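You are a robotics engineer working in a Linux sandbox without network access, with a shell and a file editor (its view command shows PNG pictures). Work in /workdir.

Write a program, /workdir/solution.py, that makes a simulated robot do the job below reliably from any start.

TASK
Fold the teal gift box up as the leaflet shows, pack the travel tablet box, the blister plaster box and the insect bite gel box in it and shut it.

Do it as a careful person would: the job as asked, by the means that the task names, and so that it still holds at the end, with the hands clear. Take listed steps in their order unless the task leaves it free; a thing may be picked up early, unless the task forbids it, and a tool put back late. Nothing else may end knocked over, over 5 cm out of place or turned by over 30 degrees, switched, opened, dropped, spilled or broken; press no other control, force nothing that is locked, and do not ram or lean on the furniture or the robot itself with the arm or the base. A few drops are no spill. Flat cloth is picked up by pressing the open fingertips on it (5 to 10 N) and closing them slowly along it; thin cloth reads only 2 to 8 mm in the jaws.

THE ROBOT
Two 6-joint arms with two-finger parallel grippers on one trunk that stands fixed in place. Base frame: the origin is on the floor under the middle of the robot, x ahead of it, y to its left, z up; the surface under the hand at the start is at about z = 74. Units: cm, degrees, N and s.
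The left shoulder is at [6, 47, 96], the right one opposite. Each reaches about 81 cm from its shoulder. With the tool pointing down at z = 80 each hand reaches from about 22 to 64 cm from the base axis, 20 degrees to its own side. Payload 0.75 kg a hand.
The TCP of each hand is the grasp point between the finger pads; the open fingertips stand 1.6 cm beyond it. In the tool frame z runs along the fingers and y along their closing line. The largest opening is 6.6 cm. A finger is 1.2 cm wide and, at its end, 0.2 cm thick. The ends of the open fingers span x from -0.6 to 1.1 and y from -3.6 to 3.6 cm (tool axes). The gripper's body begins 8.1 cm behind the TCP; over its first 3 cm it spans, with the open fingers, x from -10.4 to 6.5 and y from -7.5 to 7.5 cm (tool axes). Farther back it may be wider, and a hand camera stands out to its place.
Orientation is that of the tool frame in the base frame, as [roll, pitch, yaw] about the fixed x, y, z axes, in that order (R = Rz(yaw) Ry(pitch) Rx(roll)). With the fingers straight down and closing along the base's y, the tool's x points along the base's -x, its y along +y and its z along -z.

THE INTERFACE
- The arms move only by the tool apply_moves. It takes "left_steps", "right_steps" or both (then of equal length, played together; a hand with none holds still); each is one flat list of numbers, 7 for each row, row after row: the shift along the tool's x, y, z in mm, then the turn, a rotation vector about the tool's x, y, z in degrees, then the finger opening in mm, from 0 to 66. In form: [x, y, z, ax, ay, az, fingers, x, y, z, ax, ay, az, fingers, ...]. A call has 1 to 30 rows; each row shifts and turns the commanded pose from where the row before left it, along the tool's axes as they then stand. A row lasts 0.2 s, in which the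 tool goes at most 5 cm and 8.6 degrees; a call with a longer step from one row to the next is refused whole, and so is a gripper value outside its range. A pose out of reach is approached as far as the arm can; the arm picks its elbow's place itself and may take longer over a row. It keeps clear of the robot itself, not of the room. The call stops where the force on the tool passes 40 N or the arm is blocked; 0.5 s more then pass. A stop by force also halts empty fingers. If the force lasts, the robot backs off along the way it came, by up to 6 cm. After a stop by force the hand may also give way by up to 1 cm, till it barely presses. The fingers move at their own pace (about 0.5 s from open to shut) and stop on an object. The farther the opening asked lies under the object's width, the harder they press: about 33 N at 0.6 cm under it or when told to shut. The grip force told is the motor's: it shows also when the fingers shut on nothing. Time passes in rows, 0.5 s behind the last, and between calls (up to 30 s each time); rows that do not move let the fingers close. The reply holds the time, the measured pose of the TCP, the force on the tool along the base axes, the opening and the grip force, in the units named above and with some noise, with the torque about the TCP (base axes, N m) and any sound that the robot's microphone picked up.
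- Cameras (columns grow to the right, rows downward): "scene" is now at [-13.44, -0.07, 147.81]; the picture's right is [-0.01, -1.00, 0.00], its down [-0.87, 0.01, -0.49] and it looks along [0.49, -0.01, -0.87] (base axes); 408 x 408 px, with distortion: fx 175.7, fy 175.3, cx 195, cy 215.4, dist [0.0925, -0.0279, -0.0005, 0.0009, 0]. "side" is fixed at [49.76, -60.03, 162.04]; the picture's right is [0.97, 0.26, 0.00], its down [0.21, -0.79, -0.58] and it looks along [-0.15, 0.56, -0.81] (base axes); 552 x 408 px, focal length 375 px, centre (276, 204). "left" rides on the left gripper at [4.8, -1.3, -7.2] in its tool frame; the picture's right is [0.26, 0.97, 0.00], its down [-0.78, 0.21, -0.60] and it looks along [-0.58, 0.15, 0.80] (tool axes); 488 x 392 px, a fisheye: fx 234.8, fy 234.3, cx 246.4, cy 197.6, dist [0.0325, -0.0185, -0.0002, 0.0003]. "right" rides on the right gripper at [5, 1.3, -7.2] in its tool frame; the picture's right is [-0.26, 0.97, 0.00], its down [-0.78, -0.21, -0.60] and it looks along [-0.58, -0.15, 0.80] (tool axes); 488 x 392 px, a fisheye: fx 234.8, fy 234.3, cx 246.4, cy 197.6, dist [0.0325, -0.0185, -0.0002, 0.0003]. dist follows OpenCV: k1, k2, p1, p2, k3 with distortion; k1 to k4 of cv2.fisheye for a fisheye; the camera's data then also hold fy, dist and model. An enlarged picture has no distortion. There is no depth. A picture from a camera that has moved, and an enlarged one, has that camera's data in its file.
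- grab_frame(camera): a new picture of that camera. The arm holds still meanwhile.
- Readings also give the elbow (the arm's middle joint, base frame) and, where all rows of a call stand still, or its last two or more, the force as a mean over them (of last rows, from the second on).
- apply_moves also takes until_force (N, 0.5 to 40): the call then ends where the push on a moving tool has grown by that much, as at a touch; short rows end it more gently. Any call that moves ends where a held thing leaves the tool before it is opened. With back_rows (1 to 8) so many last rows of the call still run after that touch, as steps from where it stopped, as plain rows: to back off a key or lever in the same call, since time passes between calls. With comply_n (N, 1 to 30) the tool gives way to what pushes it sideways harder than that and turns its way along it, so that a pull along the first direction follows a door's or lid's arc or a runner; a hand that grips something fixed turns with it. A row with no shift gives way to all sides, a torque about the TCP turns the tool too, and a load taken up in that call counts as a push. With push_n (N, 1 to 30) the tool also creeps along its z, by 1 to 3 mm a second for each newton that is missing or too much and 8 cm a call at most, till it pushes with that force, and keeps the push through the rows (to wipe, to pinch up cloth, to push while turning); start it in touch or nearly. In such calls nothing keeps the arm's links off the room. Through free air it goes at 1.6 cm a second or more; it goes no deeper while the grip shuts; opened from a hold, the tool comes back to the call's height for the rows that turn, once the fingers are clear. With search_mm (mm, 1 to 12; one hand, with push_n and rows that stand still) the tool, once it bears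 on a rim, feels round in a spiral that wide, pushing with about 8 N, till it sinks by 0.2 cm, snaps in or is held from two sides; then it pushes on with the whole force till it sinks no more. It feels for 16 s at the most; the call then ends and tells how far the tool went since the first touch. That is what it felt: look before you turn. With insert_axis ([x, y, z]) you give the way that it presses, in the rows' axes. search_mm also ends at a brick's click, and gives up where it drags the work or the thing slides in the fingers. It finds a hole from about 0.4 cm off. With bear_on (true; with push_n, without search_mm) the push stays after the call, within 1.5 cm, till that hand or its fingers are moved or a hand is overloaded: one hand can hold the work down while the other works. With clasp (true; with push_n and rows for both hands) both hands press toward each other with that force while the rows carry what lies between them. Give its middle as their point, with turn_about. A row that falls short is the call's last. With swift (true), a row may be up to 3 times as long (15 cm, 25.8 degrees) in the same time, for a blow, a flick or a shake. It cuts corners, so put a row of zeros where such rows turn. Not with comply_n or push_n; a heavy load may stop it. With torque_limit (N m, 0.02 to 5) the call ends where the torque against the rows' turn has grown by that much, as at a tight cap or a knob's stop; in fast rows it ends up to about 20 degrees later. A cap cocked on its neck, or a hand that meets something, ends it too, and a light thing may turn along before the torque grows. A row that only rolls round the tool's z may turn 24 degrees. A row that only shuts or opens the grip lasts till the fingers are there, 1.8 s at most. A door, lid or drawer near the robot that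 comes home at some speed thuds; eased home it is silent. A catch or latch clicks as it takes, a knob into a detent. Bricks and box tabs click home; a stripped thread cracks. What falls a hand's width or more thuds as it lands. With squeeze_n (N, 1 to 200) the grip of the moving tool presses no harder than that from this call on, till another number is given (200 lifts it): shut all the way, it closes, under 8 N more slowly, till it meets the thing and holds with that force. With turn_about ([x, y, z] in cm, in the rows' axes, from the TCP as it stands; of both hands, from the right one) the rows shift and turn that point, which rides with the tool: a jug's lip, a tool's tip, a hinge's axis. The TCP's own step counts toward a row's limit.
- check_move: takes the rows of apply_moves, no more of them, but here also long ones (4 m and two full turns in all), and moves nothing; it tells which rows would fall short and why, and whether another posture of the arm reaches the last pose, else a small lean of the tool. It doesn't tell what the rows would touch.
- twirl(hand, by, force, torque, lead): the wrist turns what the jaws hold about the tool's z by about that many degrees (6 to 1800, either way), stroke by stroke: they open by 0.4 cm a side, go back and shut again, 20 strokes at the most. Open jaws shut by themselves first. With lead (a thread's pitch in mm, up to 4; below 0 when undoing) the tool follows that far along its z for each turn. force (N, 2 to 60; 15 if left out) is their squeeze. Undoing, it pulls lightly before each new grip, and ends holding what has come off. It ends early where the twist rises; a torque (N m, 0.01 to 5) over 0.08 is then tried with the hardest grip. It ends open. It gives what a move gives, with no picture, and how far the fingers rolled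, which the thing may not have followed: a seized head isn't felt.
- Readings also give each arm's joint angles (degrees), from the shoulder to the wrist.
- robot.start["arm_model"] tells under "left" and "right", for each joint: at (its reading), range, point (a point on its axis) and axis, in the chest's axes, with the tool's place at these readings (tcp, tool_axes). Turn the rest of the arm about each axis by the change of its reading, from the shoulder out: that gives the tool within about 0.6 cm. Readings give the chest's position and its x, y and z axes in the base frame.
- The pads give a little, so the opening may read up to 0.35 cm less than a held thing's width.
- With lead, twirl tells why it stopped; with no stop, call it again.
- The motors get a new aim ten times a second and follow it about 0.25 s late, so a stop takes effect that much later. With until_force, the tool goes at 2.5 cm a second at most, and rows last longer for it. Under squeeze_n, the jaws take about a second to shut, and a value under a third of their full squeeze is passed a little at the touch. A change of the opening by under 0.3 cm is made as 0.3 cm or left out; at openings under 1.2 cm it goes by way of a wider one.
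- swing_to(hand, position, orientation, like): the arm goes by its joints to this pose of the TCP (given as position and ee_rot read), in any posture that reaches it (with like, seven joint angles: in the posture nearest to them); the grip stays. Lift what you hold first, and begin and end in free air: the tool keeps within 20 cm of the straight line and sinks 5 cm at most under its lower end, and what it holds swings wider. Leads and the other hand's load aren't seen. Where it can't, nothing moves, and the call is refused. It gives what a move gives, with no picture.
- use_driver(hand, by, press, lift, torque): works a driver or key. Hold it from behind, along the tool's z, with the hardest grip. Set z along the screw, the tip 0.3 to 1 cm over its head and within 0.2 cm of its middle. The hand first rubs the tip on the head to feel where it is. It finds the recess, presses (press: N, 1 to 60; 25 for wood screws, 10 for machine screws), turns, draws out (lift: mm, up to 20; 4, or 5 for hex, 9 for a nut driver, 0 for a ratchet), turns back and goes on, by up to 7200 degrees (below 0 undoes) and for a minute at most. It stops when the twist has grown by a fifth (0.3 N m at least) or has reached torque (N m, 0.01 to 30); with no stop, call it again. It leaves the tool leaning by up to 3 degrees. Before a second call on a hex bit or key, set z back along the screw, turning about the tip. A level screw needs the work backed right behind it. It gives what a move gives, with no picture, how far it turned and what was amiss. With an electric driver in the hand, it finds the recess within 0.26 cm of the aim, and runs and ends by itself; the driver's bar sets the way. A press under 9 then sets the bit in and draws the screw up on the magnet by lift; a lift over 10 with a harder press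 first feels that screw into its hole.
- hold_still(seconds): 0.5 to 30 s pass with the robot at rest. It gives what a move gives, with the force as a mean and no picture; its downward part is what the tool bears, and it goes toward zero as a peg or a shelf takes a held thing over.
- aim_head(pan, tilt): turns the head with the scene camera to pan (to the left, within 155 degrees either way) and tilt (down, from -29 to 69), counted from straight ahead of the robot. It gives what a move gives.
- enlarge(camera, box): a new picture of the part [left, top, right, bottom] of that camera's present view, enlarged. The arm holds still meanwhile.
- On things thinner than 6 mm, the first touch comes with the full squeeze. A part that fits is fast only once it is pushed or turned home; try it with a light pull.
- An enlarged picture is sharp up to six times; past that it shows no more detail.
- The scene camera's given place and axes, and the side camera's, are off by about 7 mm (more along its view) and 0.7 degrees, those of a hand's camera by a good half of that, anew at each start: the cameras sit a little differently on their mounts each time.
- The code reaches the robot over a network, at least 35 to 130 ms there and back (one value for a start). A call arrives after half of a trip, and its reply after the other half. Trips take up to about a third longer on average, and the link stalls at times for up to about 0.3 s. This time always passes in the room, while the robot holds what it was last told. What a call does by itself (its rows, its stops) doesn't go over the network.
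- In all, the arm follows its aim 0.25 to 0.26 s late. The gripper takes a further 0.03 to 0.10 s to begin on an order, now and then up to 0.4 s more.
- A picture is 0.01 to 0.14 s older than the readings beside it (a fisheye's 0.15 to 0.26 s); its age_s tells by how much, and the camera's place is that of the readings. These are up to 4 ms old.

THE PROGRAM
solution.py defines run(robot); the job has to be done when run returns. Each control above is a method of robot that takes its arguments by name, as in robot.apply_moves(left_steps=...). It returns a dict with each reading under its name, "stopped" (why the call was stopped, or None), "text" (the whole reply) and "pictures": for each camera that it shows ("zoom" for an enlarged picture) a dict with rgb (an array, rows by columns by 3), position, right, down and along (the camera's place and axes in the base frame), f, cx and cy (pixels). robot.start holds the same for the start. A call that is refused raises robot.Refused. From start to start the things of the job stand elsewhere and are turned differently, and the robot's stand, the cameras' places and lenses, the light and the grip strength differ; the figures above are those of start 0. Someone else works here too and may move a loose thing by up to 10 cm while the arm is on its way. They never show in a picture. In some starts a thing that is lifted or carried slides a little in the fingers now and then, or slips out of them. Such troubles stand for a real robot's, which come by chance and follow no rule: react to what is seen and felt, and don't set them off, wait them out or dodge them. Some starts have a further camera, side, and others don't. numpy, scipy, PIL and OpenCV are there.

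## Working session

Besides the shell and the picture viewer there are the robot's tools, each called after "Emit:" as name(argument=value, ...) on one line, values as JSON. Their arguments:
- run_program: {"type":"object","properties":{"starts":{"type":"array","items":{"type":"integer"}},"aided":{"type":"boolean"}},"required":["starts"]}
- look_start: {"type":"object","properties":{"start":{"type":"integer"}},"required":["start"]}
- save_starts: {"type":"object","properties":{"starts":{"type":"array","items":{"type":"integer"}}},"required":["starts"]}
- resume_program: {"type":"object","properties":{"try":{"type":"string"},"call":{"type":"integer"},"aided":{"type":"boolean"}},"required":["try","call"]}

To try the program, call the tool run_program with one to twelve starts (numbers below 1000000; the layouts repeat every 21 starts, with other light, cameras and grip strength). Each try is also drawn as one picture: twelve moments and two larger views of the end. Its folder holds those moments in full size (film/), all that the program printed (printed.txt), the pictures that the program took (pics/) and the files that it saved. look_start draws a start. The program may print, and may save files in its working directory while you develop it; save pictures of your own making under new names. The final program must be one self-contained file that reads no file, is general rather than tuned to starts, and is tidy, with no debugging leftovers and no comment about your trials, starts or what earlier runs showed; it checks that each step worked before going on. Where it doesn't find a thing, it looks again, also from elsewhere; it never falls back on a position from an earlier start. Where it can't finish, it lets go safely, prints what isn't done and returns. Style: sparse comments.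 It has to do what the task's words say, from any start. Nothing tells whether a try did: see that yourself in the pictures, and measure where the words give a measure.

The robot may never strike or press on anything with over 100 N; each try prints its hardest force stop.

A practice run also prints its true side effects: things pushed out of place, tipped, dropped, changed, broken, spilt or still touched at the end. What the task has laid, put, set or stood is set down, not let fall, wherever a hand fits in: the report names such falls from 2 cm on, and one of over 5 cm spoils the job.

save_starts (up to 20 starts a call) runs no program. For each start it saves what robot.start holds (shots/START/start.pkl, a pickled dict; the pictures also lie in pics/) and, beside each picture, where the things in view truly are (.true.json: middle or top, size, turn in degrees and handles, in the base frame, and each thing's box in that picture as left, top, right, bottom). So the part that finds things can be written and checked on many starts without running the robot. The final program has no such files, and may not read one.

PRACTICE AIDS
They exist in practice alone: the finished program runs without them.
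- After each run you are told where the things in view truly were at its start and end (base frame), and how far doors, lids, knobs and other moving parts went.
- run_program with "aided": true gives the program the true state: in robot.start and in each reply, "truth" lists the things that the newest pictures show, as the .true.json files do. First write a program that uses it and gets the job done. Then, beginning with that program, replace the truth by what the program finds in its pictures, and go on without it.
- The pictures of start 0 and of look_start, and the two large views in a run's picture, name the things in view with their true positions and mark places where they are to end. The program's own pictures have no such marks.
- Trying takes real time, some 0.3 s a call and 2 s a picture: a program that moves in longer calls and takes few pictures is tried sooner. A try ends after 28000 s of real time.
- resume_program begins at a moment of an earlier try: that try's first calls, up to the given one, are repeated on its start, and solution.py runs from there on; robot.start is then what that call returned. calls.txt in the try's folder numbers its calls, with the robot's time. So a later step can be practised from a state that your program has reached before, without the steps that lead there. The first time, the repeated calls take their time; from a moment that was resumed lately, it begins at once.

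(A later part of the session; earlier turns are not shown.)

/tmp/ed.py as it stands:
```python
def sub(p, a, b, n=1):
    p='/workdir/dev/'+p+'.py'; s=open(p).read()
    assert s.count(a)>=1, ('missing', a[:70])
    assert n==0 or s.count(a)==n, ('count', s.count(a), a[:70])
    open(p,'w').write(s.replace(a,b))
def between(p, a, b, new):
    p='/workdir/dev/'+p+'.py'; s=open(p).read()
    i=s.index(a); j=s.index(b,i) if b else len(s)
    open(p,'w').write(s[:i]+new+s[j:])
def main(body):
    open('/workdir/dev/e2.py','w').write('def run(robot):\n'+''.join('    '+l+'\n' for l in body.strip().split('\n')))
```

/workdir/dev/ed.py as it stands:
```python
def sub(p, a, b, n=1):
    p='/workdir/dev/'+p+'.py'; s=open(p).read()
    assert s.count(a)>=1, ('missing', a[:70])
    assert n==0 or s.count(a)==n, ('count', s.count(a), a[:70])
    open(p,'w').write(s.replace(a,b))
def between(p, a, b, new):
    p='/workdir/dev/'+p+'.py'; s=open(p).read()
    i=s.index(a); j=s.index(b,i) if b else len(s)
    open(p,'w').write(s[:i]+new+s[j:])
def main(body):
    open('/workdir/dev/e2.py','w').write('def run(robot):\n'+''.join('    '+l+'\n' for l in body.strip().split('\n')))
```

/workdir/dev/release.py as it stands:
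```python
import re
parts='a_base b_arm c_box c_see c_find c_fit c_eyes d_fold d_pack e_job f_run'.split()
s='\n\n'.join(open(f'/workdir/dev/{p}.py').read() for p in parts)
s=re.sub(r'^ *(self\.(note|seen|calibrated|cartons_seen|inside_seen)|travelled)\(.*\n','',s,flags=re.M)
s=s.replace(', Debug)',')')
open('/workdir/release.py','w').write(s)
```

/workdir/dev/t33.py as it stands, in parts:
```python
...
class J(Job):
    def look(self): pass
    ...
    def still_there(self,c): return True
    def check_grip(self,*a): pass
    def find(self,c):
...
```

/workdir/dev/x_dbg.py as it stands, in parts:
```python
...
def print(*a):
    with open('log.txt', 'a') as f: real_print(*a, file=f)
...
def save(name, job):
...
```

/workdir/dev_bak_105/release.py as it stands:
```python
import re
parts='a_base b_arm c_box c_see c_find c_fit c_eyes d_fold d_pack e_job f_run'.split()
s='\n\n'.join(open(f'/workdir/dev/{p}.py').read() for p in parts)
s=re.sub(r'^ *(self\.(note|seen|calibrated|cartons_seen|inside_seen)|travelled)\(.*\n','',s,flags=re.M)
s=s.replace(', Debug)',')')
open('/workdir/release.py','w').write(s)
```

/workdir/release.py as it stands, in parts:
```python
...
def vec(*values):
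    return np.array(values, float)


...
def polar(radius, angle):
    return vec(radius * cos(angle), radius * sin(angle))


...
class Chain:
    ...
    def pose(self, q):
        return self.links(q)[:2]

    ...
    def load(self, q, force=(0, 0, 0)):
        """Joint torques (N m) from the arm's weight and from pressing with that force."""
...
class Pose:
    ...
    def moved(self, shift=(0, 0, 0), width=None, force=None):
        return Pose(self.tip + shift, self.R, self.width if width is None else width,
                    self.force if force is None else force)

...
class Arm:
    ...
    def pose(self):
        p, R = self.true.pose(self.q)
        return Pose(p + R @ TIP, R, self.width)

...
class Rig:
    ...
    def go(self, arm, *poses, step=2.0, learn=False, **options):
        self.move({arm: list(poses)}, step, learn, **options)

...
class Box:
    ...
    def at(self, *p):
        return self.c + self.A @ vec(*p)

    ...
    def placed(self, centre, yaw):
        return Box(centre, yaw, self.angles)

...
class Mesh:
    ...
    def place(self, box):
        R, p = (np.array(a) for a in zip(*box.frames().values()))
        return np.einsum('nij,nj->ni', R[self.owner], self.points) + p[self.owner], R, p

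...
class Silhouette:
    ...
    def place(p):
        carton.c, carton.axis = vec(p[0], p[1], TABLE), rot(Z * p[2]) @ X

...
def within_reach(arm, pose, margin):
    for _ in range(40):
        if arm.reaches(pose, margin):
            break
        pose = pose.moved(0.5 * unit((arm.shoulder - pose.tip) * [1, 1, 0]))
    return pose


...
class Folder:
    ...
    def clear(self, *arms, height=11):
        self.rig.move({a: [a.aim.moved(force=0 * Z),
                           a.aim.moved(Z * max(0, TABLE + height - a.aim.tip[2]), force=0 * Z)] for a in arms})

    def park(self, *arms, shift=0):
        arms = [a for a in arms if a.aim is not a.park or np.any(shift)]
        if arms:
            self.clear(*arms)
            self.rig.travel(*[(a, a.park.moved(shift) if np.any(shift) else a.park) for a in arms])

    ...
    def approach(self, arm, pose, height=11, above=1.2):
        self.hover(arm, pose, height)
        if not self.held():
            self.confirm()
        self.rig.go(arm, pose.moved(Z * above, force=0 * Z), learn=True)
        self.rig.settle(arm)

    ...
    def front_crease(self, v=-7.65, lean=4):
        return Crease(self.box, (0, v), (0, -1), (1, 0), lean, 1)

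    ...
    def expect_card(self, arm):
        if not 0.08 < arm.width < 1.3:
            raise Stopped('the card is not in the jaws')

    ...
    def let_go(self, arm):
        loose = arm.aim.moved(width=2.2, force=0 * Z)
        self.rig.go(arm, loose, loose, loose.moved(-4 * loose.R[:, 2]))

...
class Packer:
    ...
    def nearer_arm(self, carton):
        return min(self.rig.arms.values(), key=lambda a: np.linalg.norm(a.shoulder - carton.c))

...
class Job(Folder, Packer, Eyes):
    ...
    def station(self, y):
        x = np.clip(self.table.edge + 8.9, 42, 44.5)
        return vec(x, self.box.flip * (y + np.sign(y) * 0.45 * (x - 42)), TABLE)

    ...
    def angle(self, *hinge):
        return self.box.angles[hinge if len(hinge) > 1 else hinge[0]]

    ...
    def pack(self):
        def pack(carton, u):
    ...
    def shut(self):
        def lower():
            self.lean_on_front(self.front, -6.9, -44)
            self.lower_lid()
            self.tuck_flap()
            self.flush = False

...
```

```bash
cd /workdir && sed -n 140,160p dev/d_fold.py; grep -n "    def " dev/d_fold.py | sed -n 14,60p | tr '\n' ' '; echo; sed -n '/def seat_front/,/def swing_back/p' dev/d_fold.py; sed -n '/def lean_on_front/,/^$/p;/def let_go/,/^$/p;/def expect_card/,/^$/p' dev/d_fold.py; cat dev/e2.py; sed -n 1,101p dev/x_dbg.py | grep -n "def \|class "; cat dev/x_eyes.py | grep -n "def \|class "
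```

```text
        return Crease(self.box, (8.65 * side, v), (side, 0), (0, 1), lean, camera)

    def front_crease(self, v=-7.65, lean=4):
        return Crease(self.box, (0, v), (0, -1), (1, 0), lean, 1)

    def back_crease(self, v=7.65, lean=0):
        return Crease(self.box, (0, v), (0, 1), (1, 0), lean, 1)

    def prise(self, arm, crease, length, top, bite=0.0, rest=0.0):
        """One tip presses inside a flat crease, the other squeezes the panel's edge and lifts it; returns how far."""
        rig, bite, ahead = self.rig, bite + 0.07 * (self.attempt % 4), np.interp(rest, [2, 10], [0, 20])
        down = crease.pose((length + 0.5, 0), -3, min(6.55, length + 2.4), 1)
        self.approach(arm, down)
        rig.go(arm, down, down.moved(force=-6 * Z), step=0.4)
        level = crease.tip(arm.pose(), -1)[1] - 0.1

        def spanning(angle, gap, slide=0.0):
            edge = polar(length, angle) + [outer - length - gap, level - 0.2]
            ease = np.interp(np.linalg.norm(arm.force), [29, 36], [0, 0.25]) * (angle > 24)
            pose = crease.span((inner + slide, level), edge, (-10, -24) if slide else (-4, -16))
            return pose.moved(crease.out * (ease - bite) * (slide > 0), width=pose.width - 0.6 * slide)
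114:    def hold(self, arm, v, lean): 119:    def slide(self, arm, centre): 127:    def swivel(self, arm, v, turn): 139:    def side_crease(self, side, v, lean, camera=-1): 142:    def front_crease(self, v=-7.65, lean=4): 145:    def back_crease(self, v=7.65, lean=0): 148:    def prise(self, arm, crease, length, top, bite=0.0, rest=0.0): 156:        def spanning(angle, gap, slide=0.0): 181:    def feel(self, arm, way, force, reach): 192:    def push_side(self, arm, side, rest, top=156): 197:        def arc(angle, force, off=0.0): 224:    def sweep_ear(self, arm, side, end): 230:        def arc(angle, lift=0.0): 244:    def nudge(self, arm, side): 254:    def roll_front(self, arm): 259:        def under(wall, roll, depth, force): 263:        def behind(wall, roll, radius, width, force): 266:        def astride(roll, lift=0.0): 271:        def outside(wall, off, tilt): 305:    def straddle_front(self, arm): 310:    def seat_front(self, arm): 320:        def rock(tilt, force): 335:    def lean_on_front(self, arm, v, lean): 342:    def press_ridge(self, arm): 348:    def expect_card(self, arm): 352:    def swing_back(self, arm): 357:        def pinch(slope, width, pull=0): 374:    def let_go(self, arm): 378:    def at_wing(self, side, raised, point, turn, width): 384:    def come_along(self, arm, pose): 391:    def twist_wing(self, arm, side): 395:        def pinch(angle, width): 411:    def crimp_wing(self, arm, side): 415:        def span(under, over, raised): 419:        def folded(angle): 434:    def twist_flap(self, arm): 438:        def pinch(angle, width, lead=0): 452:    def on_lid(self, wall, force=0, off=0.0): 457:    def over_back(self, lid, force=0, backing=0): 465:    def lower_lid(self): 470:        def behind(angle, off, force): 489:    def tuck_flap(self): 494: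        def astride(slope, flap, force): 517:        def sunk(height, tilt, force): 526:    def press_rim(self): 
    def seat_front(self, arm):
        """Squeezes the rolled wall and rocks the hand, to lift the tabs over the base and then into their slots."""
        rig, crease = self.rig, self.front_crease()
        for _ in range(2):
            excess = crease.tip(arm.pose(), 1)[1] - 1.25
            if excess > 0.15:
                rig.go(arm, *[arm.aim.moved(-min(excess, 0.7) * Z)] * 2, step=0.4)
                self.note('low', arm, crease)
        height = 1.3 - np.clip(arm.pose().tip[2] - arm.aim.tip[2], -0.2, 0.3)

        def rock(tilt, force):
            pose = crease.pose((0.15, height), tilt, np.clip(arm.width - 0.4, 1, 2), 1, (0, -force))
            rig.go(arm, pose.moved(width=0), step=0.4)
            self.note('seat %d' % tilt, arm, crease)
            return arm.width

        if not any(0.6 < rock(tilt, 2) < 1.3 for tilt in (2, -4, -9, -14, -19)):
            raise Stopped('the inner wall does not come upright')
        for tilt, force in ((-8, 2), (0, 10), (7, 20), (13, 22)):
            rock(tilt, force)
            if tilt > 2 and 'click' in rig.heard:
                break
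        rig.go(arm, *[arm.pose().moved(width=3.5)] * 2)
        self.box = self.box.bent(ROLLED)

    def lean_on_front(self, arm, v, lean):
        """Bears on the rolled wall with the fingertips across it, so that they cannot wedge in a crease."""
        pose = Crease(self.box, (0, v), (1, 0), (0, 1), lean, -1).pose((0, 5.15), 0, 6, 0)
        self.approach(arm, pose)
        self.rig.go(arm, pose, pose.moved(force=-22 * Z), step=0.4)
        self.note('lean', arm, self.front_crease())

    def press_ridge(self, arm):
        """Presses the tabs home."""
        self.lean_on_front(arm, -7.1, 0)
        self.rig.bear_down(arm, 27)
        self.note('ridge', arm)

    def expect_card(self, arm):
        if not 0.08 < arm.width < 1.3:
            raise Stopped('the card is not in the jaws')

    def swing_back(self, arm):
    def lean_on_front(self, arm, v, lean):
        """Bears on the rolled wall with the fingertips across it, so that they cannot wedge in a crease."""
        pose = Crease(self.box, (0, v), (1, 0), (0, 1), lean, -1).pose((0, 5.15), 0, 6, 0)
        self.approach(arm, pose)
        self.rig.go(arm, pose, pose.moved(force=-22 * Z), step=0.4)
        self.note('lean', arm, self.front_crease())

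    def expect_card(self, arm):
        if not 0.08 < arm.width < 1.3:
            raise Stopped('the card is not in the jaws')

    def let_go(self, arm):
        loose = arm.aim.moved(width=2.2, force=0 * Z)
        self.rig.go(arm, loose, loose, loose.moved(-4 * loose.R[:, 2]))

def run(robot):
    run_from(Job(Counter(robot)), 'setup')
7:def print(*a):
9:def truth(rig):
11:def true_box(rig):
14:def fine_box(rig):
16:def fine_box0(rig):
28:def angles(rig):
30:def say(rig, tag, *arms, only=None):
36:def snap(rig, tag, point, half=14, camera='side'):
42:def keep(tag, rgb):
49:class Counter:
50:    def __init__(s, robot): s.r = robot; s.n = 0; s.start = robot.start; s.Refused = robot.Refused
51:    def __getattr__(s, k):
53:        def g(**a):
61:def save(name, job):
64:    def plain(o):
73:def load(path, robot):
75:    def build(o):
85:def tips(job, arm, crease):
91:def brief(job, tag, arm=None, crease=None):
2:def nm(h): return NAME.get(h) or h[0][0]+''.join('-+'[x>0] for x in h[1:])
4:def travelled(arm, goal):
7:class Debug:
8:    def note(s, tag, *a): brief(s, tag, *a)
9:    def cartons_seen(s, carton):
16:    def inside_seen(s, edges):
19:    def mark(s, name): save(name, s)
20:    def seen(s, picture, box):
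31:    def calibrated(s, shift, turn, shots, tips):
35:def true_angles(rig, flip):
44:def run_from(job, first, last='shut'):
51:def resume(run, name, robot):
53:    def gap(f):
```

```bash
cd /workdir && cat dev/x_eyes.py; cat runs/*start4205/printed.txt; cat lg.sh
```

```text
NAME={'front':'FW','top':'WT','inner':'IW','back':'BW','lid':'LID','flap':'FL','tilt':'T'}
def nm(h): return NAME.get(h) or h[0][0]+''.join('-+'[x>0] for x in h[1:])
FORCE = []
def travelled(arm, goal):
    e = np.linalg.norm(arm.pose().tip - goal.tip)
    if e > 0.45: print('TRAVEL', arm.name, round(e, 2))
class Debug:
    def note(s, tag, *a): brief(s, tag, *a)
    def cartons_seen(s, carton):
        o = []
        for c in s.cartons:
            t = truth(s.rig).get(c.name)
            if t and np.linalg.norm(t['centre'] - s.box.c) < 12:
                d = s.box.A.T @ (t['centre'] - s.box.c); o.append(f"({d[0]:.1f} {d[1]:.1f} {d[2]:.1f} {(t['yaw'] - s.box.yaw) % 180 - 90:.0f})")
        print('cartons', *o, 'seen', (s.box.A.T @ (carton.c - s.box.c))[:2].round(1))
    def inside_seen(s, edges):
        print('inside', s.crowded, edges[[1, -2]], 'gap %.1f %.1f' % (s.gap, s.gap_width)); s.cartons_seen(s.cartons[0])
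        if FORCE and not s.crowded and s.inside(s.cartons[2]): s.crowded = [FORCE.pop()]
    def mark(s, name): save(name, s)
    def seen(s, picture, box):
        rig = s.rig; s.shots = getattr(s, 'shots', 0) + 1; T = truth(rig); tr = true_angles(rig, box.flip)
        pickle.dump(dict(pic=picture.view.pic, p=picture.view.p, R=picture.view.R, colour=s.table.colour, free=s.free, prior=(s.box.c, s.box.yaw, s.box.angles), got=(box.c, box.yaw, box.angles), true=tr, truth=T), open(f'look{s.shots:02d}.pkl', 'wb'))
        o = ' '.join(f'{nm(h)}={box.angles[h]:.0f}' + (f'/{tr[h]:.0f}' if h in tr and abs(tr[h] - box.angles[h]) > 2 else '') for h in HINGES
                     if abs(box.angles[h] - s.box.angles[h]) > 3 or abs(tr.get(h, box.angles[h]) - box.angles[h]) > 4)
        if 'teal gift box' in T:
            c, yaw = fine_box(rig); d = box.A.T @ (c - box.c)
            if np.abs(d).max() > 0.25 or abs(wrap(yaw - box.yaw)) > 0.8: o += f' ERR[{d[0]:.1f} {d[1]:.1f} {wrap(yaw - box.yaw):.1f}]'
        d = box.A.T @ (box.c - s.box.c)
        if np.abs(d).max() > 0.3 or abs(wrap(box.yaw - s.box.yaw)) > 1: o += f' mv[{d[0]:.1f} {d[1]:.1f} {wrap(box.yaw - s.box.yaw):.1f}]'
        f = picture.fault(box); print(f'look{s.shots}', o, f'fault {f:.3f}' if f > 0.003 else '')
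    def calibrated(s, shift, turn, shots, tips):
        if 'teal gift box' in truth(s.rig):
            c, yaw = fine_box0(s.rig); s.rig.err0 = c - s.box.c, wrap(yaw - s.box.yaw); print('err0', *s.rig.err0)
        print('cal', shift, round(turn, 2), [len(x) for x in shots.values()], [len(x) for x in tips.values()], s.head_shift, rotvec(s.head_turn), 'edge', s.table.edge, s.table.ends)
def true_angles(rig, flip):
    A = angles(rig); out = {}
    for k, n in (('FW', 'front'), ('WT', 'top'), ('IW', 'inner'), ('BW', 'back'), ('LID', 'lid'), ('FL', 'flap')):
        if k in A: out[n] = A[k]
    for l, side in (('l', -flip), ('r', flip)):
        for k, n in ((l.upper() + 'S', ('side', side)), (l + 'fe', ('ear', side, -1)), (l + 'be', ('ear', side, 1)), (l + 'w', ('wing', side))):
            if k in A: out[n] = A[k]
    return out
STEPS = ['setup', 'make_room', 'centre_blank', 'fold_sides', 'fold_ears', 'fold_front', 'fold_back', 'fold_lid', 'pack', 'shut']
def run_from(job, first, last='shut'):
    try:
        for name in STEPS[STEPS.index(first):STEPS.index(last) + 1]:
            print('==', name); getattr(job, name)(); job.mark(name)
    except Exception:
        print(traceback.format_exc()); real_print(name, traceback.format_exc().split('\n')[-2])
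    real_print({nm(k): round(v) for k, v in job.box.angles.items()}, 'calls', job.rig.robot.n)
def resume(run, name, robot):
    import glob
    def gap(f):
        a, b = pickle.load(open(f, 'rb'))[0][3]['rig'][3]['last'], robot.start
        if 'zoom' in b['pictures']:
            a, b = a['pictures'].get('zoom'), b['pictures']['zoom']
            return 999 if a is None or a['rgb'].shape != b['rgb'].shape else np.abs(a['rgb'] * 1.0 - b['rgb']).mean()
        return 999 if 't' not in a else np.abs(np.subtract(a['left_position'], b['left_position'])).sum() + abs(a['t'] - b['t'])
    f = min(glob.glob(f'/workdir/runs/{run}_start*/{name}.pkl'), key=gap); real_print('from', f[14:], round(gap(f), 2))
    return load(f[14:-4], robot)
The gift box is folded, packed and shut.
#!/bin/sh
# lg.sh run from [to]
sed -n "/== $2/,/== ${3:-XXXX}/p" /workdir/runs/$1/log.txt | sed -e 's/ box\[-\?0.[01] -\?0.[01] -\?0.[0-3]\]//' -e 's/stopped in row/row/' -e 's/the force on the tool passed.*/40N/' | grep -v '^ *[~^]\|^CHECK\|^Trace\|^look[0-9]* *$\|^    ' | cut -c1-170
```

```bash
cd /workdir && python3 - <<'E'
from PIL import Image
import json
fs=['544_zoom','547_right','558_zoom','561_right']
W=Image.new('RGB',(1200,260))
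for i,f in enumerate(fs):
    im=Image.open(f'runs/106_start6315/pics/{f}.png').convert('RGB'); im.thumbnail((300,260)); W.paste(im,(300*i,0))
    j=json.load(open(f'runs/106_start6315/pics/{f}.json')); print(f,[round(x,1) for x in j['position']],[round(x,2) for x in j['along']])
W.save('/tmp/m6315.png')
E
```

```text
544_zoom [-12.5, -1.5, 149.8] [0.65, -0.12, -0.75]
547_right [40.6, -50.9, 88.5] [0.82, -0.18, -0.54]
558_zoom [-12.5, -1.5, 149.8] [0.65, -0.12, -0.75]
561_right [32.7, -53.5, 89.6] [0.73, -0.15, -0.67]
```

View /tmp/m6315.png

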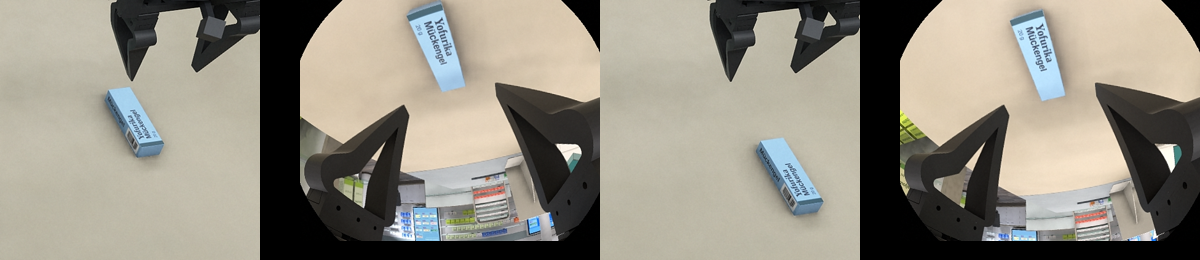

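```bash
cd /workdir/dev && python3 - <<'E'
from ed import sub
sub('d_fold','''    def at_wing(self, side, raised, point, turn, width):''','''    def tow(self, arm, goal):
        """Takes the box by its rolled wall and slides it to that place."""
        def pinch(width):
            return self.front_crease(-7.3).pose((0, 3), 0, width, 0)

        self.approach(arm, pinch(4), above=3)
        self.rig.go(arm, pinch(4), *[pinch(0)] * 4, step=0.6)
        self.expect_card(arm)
        self.box = goal
        self.rig.go(arm, pinch(0), step=0.8)
        self.let_go(arm)

    def at_wing(self, side, raised, point, turn, width):''')
sub('e_job','''    def askew(self):
''','''    def stationed(self, y):
        return self.box.placed(self.station(y), 90 + 90 * self.box.flip)

    def askew(self):
''')
sub('e_job','''        box = self.box
        goals = [box.placed(self.station(y), 90 + 90 * box.flip) for y in (-7, 3)]
        points = [b.at(u, v, 0) for b, m in zip([box] + goals, (0, 0.5, 4.5))
''','''        points = [box.at(u, v, 0) for box, m in ((self.box, 0), (self.stationed(-7), 0.5), (self.stationed(3), 4.5))
''')
sub('e_job','''        goal = self.box.placed(self.station(-7), 90 + 90 * self.box.flip)
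''','''        goal = self.stationed(-7)
''')
sub('e_job','''    def inside(self, carton):
''','''    def strayed(self):
        """Whether the box stands open and away from the place where both hands reach into it."""
        away = np.linalg.norm(self.box.c - self.station(3)) > 2.2 or abs(self.askew()) > 9
        return away and self.angle('back') + self.angle('lid') < 110 and self.attempt < 4

    def inside(self, carton):
''')
sub('e_job','''        def pack(carton, u):
            arm = self.nearer_arm(carton)
''','''        def pack(carton, u):
            if self.strayed():
                return self.tow(self.front, self.stationed(3))
            arm = self.nearer_arm(carton)
''')
sub('e_job','''            self.clear(arm, height=17)
''','''            self.clear(arm)
            self.rig.go(arm, within_reach(arm, arm.aim.moved(6 * Z), 2))
''')
sub('e_job','''        def lower():
            self.lean_on_front''','''        def lower():
            if self.strayed():
                return self.tow(self.front, self.stationed(3))
            self.lean_on_front''')
sub('e_job',"'shutting the lid', 6)","'shutting the lid', 8)")
E
cd /workdir && python3 dev/release.py && python3 dev/lint.py && cp release.py solution.py && cat >> solution.py <<'E'


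def run(robot):
    job = Job(robot)
    rng = np.random.default_rng(int(robot.start['pictures']['scene']['rgb'].sum()))
    tow = job.tow

    def told(arm, goal):
        tow(arm, goal)
        job.park(arm)
        job.look()
        print('tow to', goal.c[:2].round(1), round(goal.yaw), 'left', (job.box.c - goal.c)[:2].round(1), round(job.box.yaw - goal.yaw, 1))

    def displace():
        shift = vec(*polar(rng.uniform(4, 8), rng.uniform(-110, 110)), 0)
        told(job.front, job.box.placed(job.box.c + shift, job.box.yaw + rng.uniform(-14, 14)))

    job.tow = told
    for stage in (job.setup, job.make_room, job.centre_blank, job.fold_sides, job.fold_ears, job.fold_front, job.fold_back, job.fold_lid):
        stage()
    print('off station', (job.box.c - job.station(3))[:2].round(1), round(job.askew(), 1))
    displace()
    job.pack()
    print('off station', (job.box.c - job.station(3))[:2].round(1), round(job.askew(), 1))
    displace()
    job.shut()
    print('done')
E
sed -i 's/    def check_grip(self,\*a): pass/    def check_grip(self,*a): pass\n    def expect_card(self,*a): pass/' dev/t33.py
export OMP_NUM_THREADS=1 OPENBLAS_NUM_THREADS=1; for k in 140 2018 2039 2045 2186 2870 3458 3564 3585 3756; do python3 dev/t33.py release.py $k $((k+1)) | head -1 | cut -c1-200; done
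```

```text
undefined set()
attr never read set()
self attr undefined set()
longest 127
{('ok', 0): 1, 'moves': 6}
{('ok', 2): 1, 'moves': 7}
{('ok', 3): 1, 'moves': 7}
{('ok', 1): 1, 'moves': 5}
{('ok', 2): 1, 'moves': 7}
{('ok', 2): 1, 'moves': 6}
3458 L16 m2 FAIL moving the blister plaster box aside [46. -2.] [[44.0, 33.0, -141], [69.0, 10.0, -96], [60.0, -39.0, -90]] 0 8 the blister plaster box is out of reach
{('ok', 0): 1, 'moves': 5}
{('ok', 1): 1, 'moves': 6}
{('ok', 0): 1, 'moves': 6}
```

Emit:
run_program(starts=[6315,6304,6317,6316])

```text
start 6315: the program ran to its end; ended at 1371 s after 704 calls; force stops 0; side effects: none; picture: runs/107_start6315/film.png
truly, at the start (base frame, cm): teal gift box middle [47.9, -13.2, 74.1], turned -163.0 degrees; travel tablet box middle [33.3, 10.5, 74.9], turned 92.0 degrees; teal gift box inside top [48.0, -13.4, 74.3], turned -163.0 degrees; blister plaster box middle [44.5, 22.5, 74.8], turned -127.0 degrees; insect bite gel box middle [44.5, -48.8, 75.0], turned -83.0 degrees; teal gift box inner wall middle [43.3, 1.6, 74.1], turned to 0.0 degrees (shut 90.0, open 0.0); teal gift box wall top middle [44.1, -1.0, 74.1], turned to -0.0 degrees (shut 90.0, open 0.0); teal gift box right front ear middle [34.3, -6.8, 74.1], turned to -0.0 degrees (shut 90.0, open 0.0); teal gift box front wall middle [44.9, -3.6, 74.1], turned to -0.0 degrees (shut 90.0, open 0.0); teal gift box right side middle [37.4, -16.5, 74.1], turned to 0.0 degrees (shut 90.0, open 0.0); teal gift box right back ear middle [40.4, -26.1, 74.1], turned to 0.0 degrees (shut 90.0, open 0.0); teal gift box back wall middle [50.9, -22.9, 74.1], turned to -0.0 degrees (shut 90.0, open 0.0); teal gift box right lid wing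 middle [44.3, -35.3, 74.1], turned to 0.0 degrees (shut 90.0, open 0.0); teal gift box left front ear middle [55.4, -0.2, 74.1], turned to -0.0 degrees (shut 90.0, open 0.0); teal gift box lid middle [53.8, -32.0, 74.1], turned to 0.0 degrees (shut 90.0, open 0.0); teal gift box left side middle [58.5, -10.0, 74.1], turned to 0.0 degrees (shut 90.0, open 0.0)
truly, at the end (base frame, cm): teal gift box middle [42.2, 3.1, 74.1], turned 180.0 degrees; travel tablet box middle [37.3, 2.4, 75.2], turned 88.0 degrees; teal gift box inside top [42.2, 3.0, 74.3], turned 180.0 degrees; blister plaster box middle [46.8, 2.5, 75.1], turned 90.0 degrees; insect bite gel box middle [42.1, 2.3, 75.3], turned 90.0 degrees; teal gift box wall top middle [42.2, 10.5, 79.0], turned to 88.7 degrees (shut 90.0, open 0.0); teal gift box right front ear middle [36.5, 10.5, 76.5], turned to 89.6 degrees (shut 90.0, open 0.0); teal gift box front wall middle [42.2, 10.8, 76.6], turned to 89.4 degrees (shut 90.0, open 0.0); teal gift box inner wall middle [42.2, 10.1, 76.6], turned to 90.5 degrees (shut 90.0, open 0.0); teal gift box lid flap middle [42.2, 9.7, 77.0], turned to 87.0 degrees (shut 90.0, open 0.0); teal gift box left front ear middle [47.9, 10.5, 76.5], turned to 89.6 degrees (shut 90.0, open 0.0); teal gift box lid middle [42.2, 2.4, 79.0], turned to 92.6 degrees (shut 90.0, open 0.0); teal gift box right side middle [33.6, 3.1, 76.6], turned to 90.3 degrees (shut 90.0, open 0.0); teal gift box right lid wing middle [34.2, 2.7, 77.1], turned to 94.5 degrees (shut 90.0, open 0.0); teal gift box left lid wing middle [50.3, 2.7, 77.1], turned to 93.8 degrees (shut 90.0, open 0.0); teal gift box left side middle [50.8, 3.1, 76.6], turned to 91.5 degrees (shut 90.0, open 0.0)
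truly, parts that move: teal gift box inner wall turns from 90 (shut) to 0 (open) degrees: 0 at the start, 0 to 109.3 on the way, 90.5 at the end; teal gift box wall top turns from 90 (shut) to 0 (open) degrees: -0 at the start, -0 to 97.7 on the way, 88.7 at the end; teal gift box right front ear turns from 90 (shut) to 0 (open) degrees: -0 at the start, -75.1 to 161.7 on the way, 89.6 at the end; teal gift box front wall turns from 90 (shut) to 0 (open) degrees: -0 at the start, -0.1 to 90.5 on the way, 89.4 at the end; teal gift box right side turns from 90 (shut) to 0 (open) degrees: 0 at the start, 0 to 160 on the way, 90.3 at the end; teal gift box right back ear turns from 90 (shut) to 0 (open) degrees: 0 at the start, -75 to 170.4 on the way, 89.4 at the end; teal gift box back wall turns from 90 (shut) to 0 (open) degrees: -0 at the start, -0 to 90.6 on the way, 87.1 at the end; teal gift box right lid wing turns from 90 (shut) to 0 (open) degrees: 0 at the start, 0 to 172 on the way, 94.5 at the end
off station [ 0.  -0.8] 4.0
tow to [45.2  7.8] 167 left [-0.2 -0.2] 0.4
tow to [42.  3.] 180 left [-0.2 -0.1] -0.1
Trouble in packing the travel tablet box: the travel tablet box is not in the jaws
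off station [-0.4 -0.1] 0.2
tow to [46.1  2.7] 177 left [-0.   0.2] 0.2
tow to [42.  3.] 180 left [-0.   0.1] 0.3
done

start 6304: the program crashed; ended at 628 s after 345 calls; force stops 0; side effects: travel box is still touched; picture: runs/107_start6304/film.png
truly, at the start (base frame, cm): teal gift box middle [48.9, 2.4, 74.1], turned 177.0 degrees; travel tablet box middle [44.0, 29.1, 74.9], turned 67.0 degrees; teal gift box inside top [48.9, 2.3, 74.3], turned 177.0 degrees; blister plaster box middle [67.9, 20.1, 74.8], turned 62.0 degrees; insect bite gel box middle [49.2, -40.9, 75.0], turned -48.0 degrees; teal gift box right lid wing middle [38.0, -17.0, 74.1], turned to 0.0 degrees (shut 90.0, open 0.0); teal gift box lid middle [48.0, -17.2, 74.1], turned to 0.0 degrees (shut 90.0, open 0.0); teal gift box right back ear middle [37.5, -7.1, 74.1], turned to 0.0 degrees (shut 90.0, open 0.0); teal gift box lid flap middle [47.6, -26.3, 74.1], turned to 0.0 degrees (shut 90.0, open 0.0); teal gift box back wall middle [48.5, -7.6, 74.1], turned to -0.0 degrees (shut 90.0, open 0.0); teal gift box left lid wing middle [58.1, -17.9, 74.1], turned to 0.0 degrees (shut 90.0, open 0.0); teal gift box right side middle [37.9, 3.0, 74.1], turned to 0.0 degrees (shut 90.0, open 0.0); teal gift box right front ear middle [38.4, 13.2, 74.1], turned to -0.0 degrees (shut 90.0, open 0.0); teal gift box left back ear middle [59.5, -8.1, 74.1], turned to 0.0 degrees (shut 90.0, open 0.0); teal gift box wall top middle [49.5, 15.2, 74.1], turned to -0.0 degrees (shut 90.0, open 0.0); teal gift box front wall middle [49.4, 12.5, 74.1], turned to -0.0 degrees (shut 90.0, open 0.0)
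truly, at the end (base frame, cm): teal gift box middle [42.4, -8.0, 74.1], turned 180.0 degrees; travel tablet box middle [45.1, 32.2, 74.9], turned 178.0 degrees; teal gift box inside top [42.4, -8.1, 74.3], turned 180.0 degrees; blister plaster box middle [58.2, 32.1, 74.8], turned -179.0 degrees; insect bite gel box middle [50.2, -44.0, 75.0], turned 0.0 degrees; teal gift box front wall middle [42.5, 2.1, 74.1], turned to -0.0 degrees (shut 90.0, open 0.0); teal gift box left side middle [51.1, -8.0, 76.6], turned to 87.9 degrees (shut 90.0, open 0.0); teal gift box right side middle [33.7, -7.9, 76.6], turned to 89.9 degrees (shut 90.0, open 0.0); teal gift box wall top middle [42.5, 4.8, 74.2], turned to 0.1 degrees (shut 90.0, open 0.0); teal gift box left front ear middle [52.8, 1.7, 76.5], turned to -33.6 degrees (shut 90.0, open 0.0); teal gift box inner wall middle [42.5, 7.5, 74.2], turned to -0.0 degrees (shut 90.0, open 0.0); teal gift box right front ear middle [32.2, 1.9, 76.5], turned to -33.1 degrees (shut 90.0, open 0.0); teal gift box back wall middle [42.3, -18.0, 74.1], turned to 0.0 degrees (shut 90.0, open 0.0); teal gift box left back ear middle [52.5, -17.7, 76.5], turned to -31.3 degrees (shut 90.0, open 0.0); teal gift box right back ear middle [32.2, -17.5, 76.5], turned to -33.2 degrees (shut 90.0, open 0.0); teal gift box lid middle [42.3, -27.6, 74.2], turned to -0.0 degrees (shut 90.0, open 0.0)
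truly, parts that move: teal gift box right lid wing turns from 90 (shut) to 0 (open) degrees: 0 at the start, 0 to 0 on the way, 0 at the end; teal gift box lid turns from 90 (shut) to 0 (open) degrees: 0 at the start, 0 to 0 on the way, -0 at the end; teal gift box right back ear turns from 90 (shut) to 0 (open) degrees: 0 at the start, -70.3 to 0 on the way, -33.2 at the end; teal gift box lid flap turns from 90 (shut) to 0 (open) degrees: 0 at the start, 0 to 0 on the way, 0 at the end; teal gift box back wall turns from 90 (shut) to 0 (open) degrees: -0 at the start, -0 to -0 on the way, 0 at the end; teal gift box left lid wing turns from 90 (shut) to 0 (open) degrees: 0 at the start, 0 to 0.1 on the way, 0.1 at the end; teal gift box right side turns from 90 (shut) to 0 (open) degrees: 0 at the start, 0 to 158.6 on the way, 89.9 at the end; teal gift box right front ear turns from 90 (shut) to 0 (open) degrees: -0 at the start, -70.3 to -0 on the way, -33.1 at the end
Trouble in centring the blank: the box has moved
Traceback (most recent call last):
  File "solution.py", line 1973, in run
    stage()
    ~~~~~^^
  File "solution.py", line 1806, in fold_sides
    self.until(lambda: self.angle('side', side) > 82, lambda: fold(side), 'folding a side up', 8,
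    ~~~~~~~~~~^^^^^^^^^^^^^^^^^^^^^^^^^^^^^^^^^^^^^^^^^^^^^^^^^^^^^^^^^^^^^^^^^^^^^^^^^^^^^^^^^^^
  File "solution.py", line 1683, in until
    raise Failed(what)
<run_path>.Failed: folding a side up

start 6317: the program ran to its end; ended at 1254 s after 626 calls; force stops 0; side effects: none; picture: runs/107_start6317/film.png
truly, at the start (base frame, cm): teal gift box middle [48.2, -14.9, 74.1], turned 10.0 degrees; travel tablet box middle [39.7, 25.9, 74.9], turned 83.0 degrees; teal gift box inside top [48.2, -14.7, 74.3], turned 10.0 degrees; blister plaster box middle [50.1, 24.6, 74.8], turned 20.0 degrees; insect bite gel box middle [57.8, -40.2, 75.0], turned 109.0 degrees; teal gift box left lid wing middle [34.9, 3.1, 74.1], turned to 0.0 degrees (shut 90.0, open 0.0); teal gift box lid flap middle [43.3, 13.4, 74.1], turned to 0.0 degrees (shut 90.0, open 0.0); teal gift box lid middle [44.8, 4.5, 74.1], turned to 0.0 degrees (shut 90.0, open 0.0); teal gift box left back ear middle [35.6, -6.9, 74.1], turned to 0.0 degrees (shut 90.0, open 0.0); teal gift box back wall middle [46.5, -4.9, 74.1], turned to -0.0 degrees (shut 90.0, open 0.0); teal gift box right lid wing middle [54.7, 6.5, 74.1], turned to 0.0 degrees (shut 90.0, open 0.0); teal gift box left side middle [37.3, -16.7, 74.1], turned to 0.0 degrees (shut 90.0, open 0.0); teal gift box left front ear middle [39.1, -26.8, 74.1], turned to -0.0 degrees (shut 90.0, open 0.0); teal gift box right back ear middle [57.4, -3.1, 74.1], turned to 0.0 degrees (shut 90.0, open 0.0); teal gift box front wall middle [49.9, -24.8, 74.1], turned to -0.0 degrees (shut 90.0, open 0.0); teal gift box wall top middle [50.4, -27.5, 74.1], turned to -0.0 degrees (shut 90.0, open 0.0)
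truly, at the end (base frame, cm): teal gift box middle [41.7, -4.2, 74.1], turned 0.0 degrees; travel tablet box middle [36.9, -3.8, 75.2], turned 90.0 degrees; teal gift box inside top [41.7, -4.0, 74.3], turned 0.0 degrees; blister plaster box middle [46.0, -3.9, 75.1], turned -90.0 degrees; insect bite gel box middle [41.4, -3.7, 75.3], turned -90.0 degrees; face cream pot middle [42.7, 76.7, 110.9], turned -81.0 degrees; teal gift box wall top middle [41.7, -11.5, 79.0], turned to 87.3 degrees (shut 90.0, open 0.0); teal gift box left front ear middle [35.9, -11.5, 76.6], turned to 89.6 degrees (shut 90.0, open 0.0); teal gift box front wall middle [41.7, -11.8, 76.6], turned to 89.4 degrees (shut 90.0, open 0.0); teal gift box inner wall middle [41.7, -11.1, 76.6], turned to 91.9 degrees (shut 90.0, open 0.0); teal gift box lid flap middle [41.7, -10.7, 77.0], turned to 87.0 degrees (shut 90.0, open 0.0); teal gift box right front ear middle [47.3, -11.5, 76.5], turned to 89.6 degrees (shut 90.0, open 0.0); teal gift box lid middle [41.7, -3.4, 79.0], turned to 92.6 degrees (shut 90.0, open 0.0); teal gift box left side middle [33.0, -4.1, 76.6], turned to 89.2 degrees (shut 90.0, open 0.0); teal gift box left lid wing middle [33.7, -3.7, 77.1], turned to 94.6 degrees (shut 90.0, open 0.0); teal gift box back wall middle [41.8, 3.6, 76.6], turned to 87.4 degrees (shut 90.0, open 0.0)
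truly, parts that move: teal gift box left lid wing turns from 90 (shut) to 0 (open) degrees: 0 at the start, 0 to 172 on the way, 94.6 at the end; teal gift box lid flap turns from 90 (shut) to 0 (open) degrees: 0 at the start, -25.3 to 103.3 on the way, 87 at the end; teal gift box lid turns from 90 (shut) to 0 (open) degrees: 0 at the start, -10.7 to 92.6 on the way, 92.6 at the end; teal gift box left back ear turns from 90 (shut) to 0 (open) degrees: 0 at the start, -33.7 to 165.2 on the way, 89.4 at the end; teal gift box back wall turns from 90 (shut) to 0 (open) degrees: -0 at the start, -0 to 90.5 on the way, 87.4 at the end; teal gift box right lid wing turns from 90 (shut) to 0 (open) degrees: 0 at the start, -0.2 to 172 on the way, 95.7 at the end; teal gift box left side turns from 90 (shut) to 0 (open) degrees: 0 at the start, 0 to 148.5 on the way, 89.2 at the end; teal gift box left front ear turns from 90 (shut) to 0 (open) degrees: -0 at the start, -33.8 to 167 on the way, 89.6 at the end
off station [0.1 0.1] -5.0
tow to [46.5 -4.1] -8 left [ 0.1 -0.1] 0.1
tow to [42. -3.] 0 left [ 0. -0.] -0.2
off station [-0. -0.] 0.4
tow to [44.4  2.6] 12 left [ 0.1 -0.1] 0.1
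tow to [42. -3.] 0 left [-0.1 -0.2] 0.7
done

start 6316: the program ran to its end; ended at 1269 s after 646 calls; force stops 0; side effects: none; picture: runs/107_start6316/film.png
truly, at the start (base frame, cm): teal gift box middle [45.5, -2.2, 74.1], turned -179.0 degrees; travel tablet box middle [44.4, 32.6, 74.9], turned -141.0 degrees; teal gift box inside top [45.5, -2.3, 74.3], turned -179.0 degrees; blister plaster box middle [69.4, 16.2, 74.8], turned -66.0 degrees; insect bite gel box middle [60.0, -39.3, 75.0], turned -90.0 degrees; teal gift box inner wall middle [45.2, 13.3, 74.1], turned to 0.0 degrees (shut 90.0, open 0.0); teal gift box wall top middle [45.3, 10.6, 74.1], turned to -0.0 degrees (shut 90.0, open 0.0); teal gift box right front ear middle [34.3, 7.9, 74.1], turned to -0.0 degrees (shut 90.0, open 0.0); teal gift box front wall middle [45.3, 7.9, 74.1], turned to -0.0 degrees (shut 90.0, open 0.0); teal gift box right side middle [34.4, -2.4, 74.1], turned to -0.0 degrees (shut 90.0, open 0.0); teal gift box left front ear middle [56.4, 8.3, 74.1], turned to -0.0 degrees (shut 90.0, open 0.0); teal gift box right back ear middle [34.6, -12.4, 74.1], turned to 0.0 degrees (shut 90.0, open 0.0); teal gift box right lid wing middle [35.8, -22.3, 74.1], turned to 0.0 degrees (shut 90.0, open 0.0); teal gift box back wall middle [45.7, -12.2, 74.1], turned to -0.0 degrees (shut 90.0, open 0.0); teal gift box left side middle [56.6, -2.0, 74.1], turned to 0.0 degrees (shut 90.0, open 0.0); teal gift box lid middle [45.8, -21.8, 74.1], turned to 0.0 degrees (shut 90.0, open 0.0)
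truly, at the end (base frame, cm): teal gift box middle [44.1, 4.9, 74.1], turned -179.0 degrees; travel tablet box middle [39.5, 4.3, 75.2], turned 90.0 degrees; teal gift box inside top [44.1, 4.8, 74.3], turned -179.0 degrees; blister plaster box middle [48.5, 4.5, 75.1], turned -90.0 degrees; insect bite gel box middle [44.1, 5.1, 75.3], turned -90.0 degrees; face cream pot middle [52.7, 71.7, 110.9], turned -81.0 degrees; teal gift box wall top middle [44.0, 12.3, 79.0], turned to 89.0 degrees (shut 90.0, open 0.0); teal gift box right front ear middle [38.3, 12.2, 76.5], turned to 89.6 degrees (shut 90.0, open 0.0); teal gift box front wall middle [44.0, 12.6, 76.6], turned to 89.4 degrees (shut 90.0, open 0.0); teal gift box inner wall middle [44.0, 11.9, 76.6], turned to 90.2 degrees (shut 90.0, open 0.0); teal gift box lid flap middle [44.0, 11.4, 77.0], turned to 87.0 degrees (shut 90.0, open 0.0); teal gift box left front ear middle [49.7, 12.4, 76.6], turned to 89.6 degrees (shut 90.0, open 0.0); teal gift box right side middle [35.5, 4.8, 76.6], turned to 91.0 degrees (shut 90.0, open 0.0); teal gift box right lid wing middle [36.0, 4.4, 77.1], turned to 94.4 degrees (shut 90.0, open 0.0); teal gift box lid middle [44.1, 4.2, 78.9], turned to 92.6 degrees (shut 90.0, open 0.0)
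truly, parts that move: teal gift box inner wall turns from 90 (shut) to 0 (open) degrees: 0 at the start, 0 to 110.2 on the way, 90.2 at the end; teal gift box wall top turns from 90 (shut) to 0 (open) degrees: -0 at the start, -0 to 98.1 on the way, 89 at the end; teal gift box right front ear turns from 90 (shut) to 0 (open) degrees: -0 at the start, -76 to 171.5 on the way, 89.6 at the end; teal gift box front wall turns from 90 (shut) to 0 (open) degrees: -0 at the start, -0.1 to 90.5 on the way, 89.4 at the end; teal gift box right side turns from 90 (shut) to 0 (open) degrees: -0 at the start, -0 to 160.2 on the way, 91 at the end; teal gift box left front ear turns from 90 (shut) to 0 (open) degrees: -0 at the start, -73.5 to 161.8 on the way, 89.6 at the end; teal gift box right back ear turns from 90 (shut) to 0 (open) degrees: 0 at the start, -76 to 161.9 on the way, 89.5 at the end; teal gift box right lid wing turns from 90 (shut) to 0 (open) degrees: 0 at the start, 0 to 172 on the way, 94.4 at the end
off station [ 0.4 -0.7] 4.5
tow to [47.1 -2.9] 185 left [-0.  0.] -0.6
tow to [44.4  4.1] 180 left [0.1 0.1] -0.1
off station [ 0.1 -0. ] 0.4
tow to [48.8  5.5] 175 left [-0.2 -0.1] -0.0
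tow to [44.4  4.1] 180 left [ 0.1 -0. ] -0.2
done
```

```bash
cd /workdir && cp release.py solution.py; ls runs/107_start6304/pics/*.png | xargs -n1 basename | sed 's/.png//' | tr '\n' ' '; echo; sed -n 1,140p dev/c_fit.py
```

```text
000_left 000_right 000_scene 000_side 003_scene 004_zoom 007_left 009_left 012_left 014_left 017_left 019_left 023_zoom 026_right 028_right 031_right 033_right 036_right 038_right 042_zoom 043_zoom 044_scene 045_zoom 046_scene 049_zoom 050_scene 051_zoom 052_scene 053_zoom 057_left 076_zoom 081_left 090_zoom 095_left 103_zoom 107_left 116_zoom 119_left 136_zoom 139_right 157_zoom 160_zoom 161_zoom 166_zoom 169_zoom 177_zoom 180_zoom 202_zoom 224_right 228_zoom 248_zoom 274_zoom 292_zoom 308_zoom 324_zoom 342_zoom 358_zoom 373_zoom 389_zoom 
# ---------------------------------------------------------------- fitting the box to a picture

class Mesh:
    """The blank's faces and short pieces of its cut edges."""

    def __init__(self):
        corners, owner, self.faces, cuts, normals, self.cut_owner = [], [], [], [], [], []
        for i, (_, _, outline, uncut) in enumerate(PANELS.values()):
            line = np.array([(u, v, 0) for u, v in outline], float)
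            for z in (-CARD / 2, CARD / 2):
                self.faces.append(slice(len(corners), len(corners) + len(line)))
                corners += list(line + Z * z)
                owner += [i] * len(line)
            for k, (a, b) in enumerate(zip(line, line[1:])):
                out = unit(np.cross(b - a, Z))
                stops = np.linspace(a, b, int(np.linalg.norm(b - a) / 1.6) + 2)
                for p, q in zip(stops, stops[1:]) if k not in uncut else ():
                    cuts.append([p - Z * CARD / 2, q - Z * CARD / 2, q + Z * CARD / 2, p + Z * CARD / 2])
                    normals.append(out * np.sign(out @ (a - line.mean(0))))
                    self.cut_owner.append(i)
        self.first_cut, self.normals = len(corners), np.array(normals)
        self.points = np.vstack([corners, np.reshape(cuts, (-1, 3))])
        self.owner = np.r_[owner, np.repeat(self.cut_owner, 4)]
        self.bounds = np.array([(np.min(p[2], 0), np.max(p[2], 0)) for p in PANELS.values()])

    def place(self, box):
        R, p = (np.array(a) for a in zip(*box.frames().values()))
        return np.einsum('nij,nj->ni', R[self.owner], self.points) + p[self.owner], R, p

    def visible(self, box, eye):
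        """Which pieces of cut edge face the eye with no panel in between."""
        points, R, p = self.place(box)
        middles = points[self.first_cut:].reshape(-1, 4, 3).mean(1)
        facing = (np.einsum('nij,nj->ni', R[self.cut_owner], self.normals) * (eye - middles)).sum(1) > 0
        start = np.einsum('pji,pnj->pni', R, middles - p[:, None])
        way = np.einsum('pji,nj->pni', R, unit(eye - middles))
        gap = -start[..., 2] / (way[..., 2] + 1e-9)
        hit = (start + gap[..., None] * way)[..., :2]
        inside = ((hit > self.bounds[:, None, 0]) & (hit < self.bounds[:, None, 1])).all(-1)
        return facing & ~(inside & (gap > 0.05)).any(0)


MESH = Mesh()
FAR = 'side', -1
SCANS = ([[{('side', s): a} for a in range(0, 115, 7)] for s in (-1, 1)]
         + [[{'front': a, 'top': b * share, 'inner': b * (1 - share)} for a in range(0, 91, 15)
             for b in range(0, 181, 20) for share in (0.1, 0.45)]]
         + [[{'back': a} for a in range(0, 61, 5)]]
         + [[{'back': a, 'lid': b} for a in range(0, 91, 10) for b in range(0, 91, 10)]]
         + [[{('ear', s, e): a} for a in range(-60, 61, 10)] for s in (-1, 1) for e in (-1, 1)]
         + [[{'flap': a} for a in range(-10, 121, 10)]])
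RESTS = [{'back': 30, 'lid': 0}, {'back': 52, 'lid': 25}, {'back': 55, 'lid': 45}, {'back': 88, 'lid': 90}]


class Silhouette:
    """Compares the teal in a picture with a drawing of the box; what the dark arms cover is left out."""

    def __init__(self, view, table):
        self.view = view
        teal = np.clip((tealness(view.rgb) - tealness(table.colour)) / 0.12, 0, 1)
        dark = ((view.rgb.max(2) < 0.47 * table.colour.max()) & (teal < 0.5)).astype(np.uint8)
        dark = cv2.dilate(cv2.morphologyEx(dark, cv2.MORPH_OPEN, np.ones((4, 4))), np.ones((5, 5)))
        self.clear = 1 - dark.astype(np.float32)
        self.teal = teal.astype(np.float32)
        self.bare = chroma(view.rgb, table.colour)[1] < 0.08

    def draw(self, box, visible=None):
        if visible is None:
            visible = MESH.visible(box, self.view.p)
        uv = np.int32((self.view.project(MESH.place(box)[0]).clip(-2000, 2000) * 2 + 0.5) * 16)
        height, width = self.teal.shape
        image = np.zeros((2 * height, 2 * width), np.uint8)
        for face in MESH.faces:
            cv2.fillPoly(image, [uv[face]], 255, shift=4)
        cv2.fillPoly(image, uv[MESH.first_cut:].reshape(-1, 4, 2)[visible], 40, shift=4)
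        return cv2.resize(image, (width, height), interpolation=cv2.INTER_AREA).astype(np.float32) / 255

    def miss(self, box, blur, visible=None):
        error = (self.draw(box, visible) - self.teal) * self.clear
        shrink = max(1, int(blur))
        error = cv2.resize(error, None, fx=1 / shrink, fy=1 / shrink, interpolation=cv2.INTER_AREA)
        return cv2.GaussianBlur(error, (0, 0), blur / shrink).ravel() * shrink

    def cost(self, box, prior, blur=1.0):
        return float(np.sum(self.miss(box, blur) ** 2) + np.sum(self.strain(box, prior) ** 2))

    def strain(self, box, prior):
        return np.array([0.5 * np.sqrt(abs(box.angles[h] - prior.angles[h]) + 1) for h in HINGES])

    def refine(self, box, prior, free, blurs):
        """Gauss-Newton over the pose and the free creases."""
        def made(x):
            return Box(x[:2], x[2], box.angles | dict(zip(free, x[3:])))

        x, x0 = (vec(*b.c[:2], b.yaw, *[b.angles[h] for h in free]) for b in (box, prior))
        for blur in blurs:
            steps = vec(0.1, 0.1, 0.3, *[1.5] * len(free)) * max(1, blur / 1.5)
            visible = MESH.visible(made(x), self.view.p)
            miss = self.miss(made(x), blur, visible)
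            J = np.array([(self.miss(made(x + s), blur, visible) - miss) / s.sum() for s in np.diag(steps)])
            weight = np.r_[0, 0, 0, 0.125 / (np.abs(x - x0)[3:] + 1)]
            H, g = J @ J.T + np.diag(weight), J @ miss + weight * (x - x0)
            move = -np.linalg.solve(H + np.diag(0.02 * np.diag(H) + 0.02 / steps ** 2), g)
            x = min((x + k * move for k in (0, 0.5, 1, 2, 4)), key=lambda y: self.cost(made(y), prior, blur))
        return made(x)

    def fit(self, prior, free):
        """Scans the free creases from the base outward and refines everything together, by turns."""
        box = prior
        for blurs in ((8, 5, 3, 3), (3, 2, 2, 1, 1)):
            for scan in SCANS:
                if set(scan[0]) <= set(free):
                    box = min([box] + [box.bent(angles) for angles in scan
                                       if FAR not in angles or (angles[FAR] > 42) == (prior.angles[FAR] > 42)],
                              key=lambda b: self.cost(b, prior, 2))
            box = self.refine(box, prior, free, blurs)
        return box

    def fault(self, box):
        """How much teal the drawing misses and how much bare table it covers, as a share of the teal that it covers."""
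        drawn = self.draw(box) > 0.5
        near = cv2.dilate(drawn.astype(np.uint8), np.ones((25, 25))) > 0
        wrong = ((self.teal > 0.9) & near & ~drawn) | (self.bare & drawn)
        wrong = cv2.morphologyEx((wrong * self.clear).astype(np.uint8), cv2.MORPH_OPEN, np.ones((3, 3)))
        return (wrong.sum() + 1) / ((self.teal * self.clear)[drawn].sum() + 1)

    def search(self, box, yaws, free=()):
        """Where on the table, and in which of its resting shapes, the box covers the teal best."""
        xs, ys, near = np.arange(-15, 110, 0.5), np.arange(-95, 95, 0.5), np.arange(-38, 38, 0.5)
        points = grid(xs, ys)
        evidence = self.view.sample((2 * self.teal - 1) * self.clear, points) * (points[..., 0] < 80)
        found = []
        for form in [box] + [box.bent(angles) for angles in RESTS if set(angles) <= set(free)]:
            for yaw in yaws:
                shape = self.view.sample(self.draw(form.placed(box.c, yaw)), grid(box.c[0] + near, box.c[1] + near))
                _, score, _, (j, i) = cv2.minMaxLoc(cv2.matchTemplate(evidence, shape, cv2.TM_CCORR))
                found.append((score, form.placed((xs[i] + 38, ys[j] + 38), yaw)))
        return max(found, key=lambda pair: pair[0])[1]
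```

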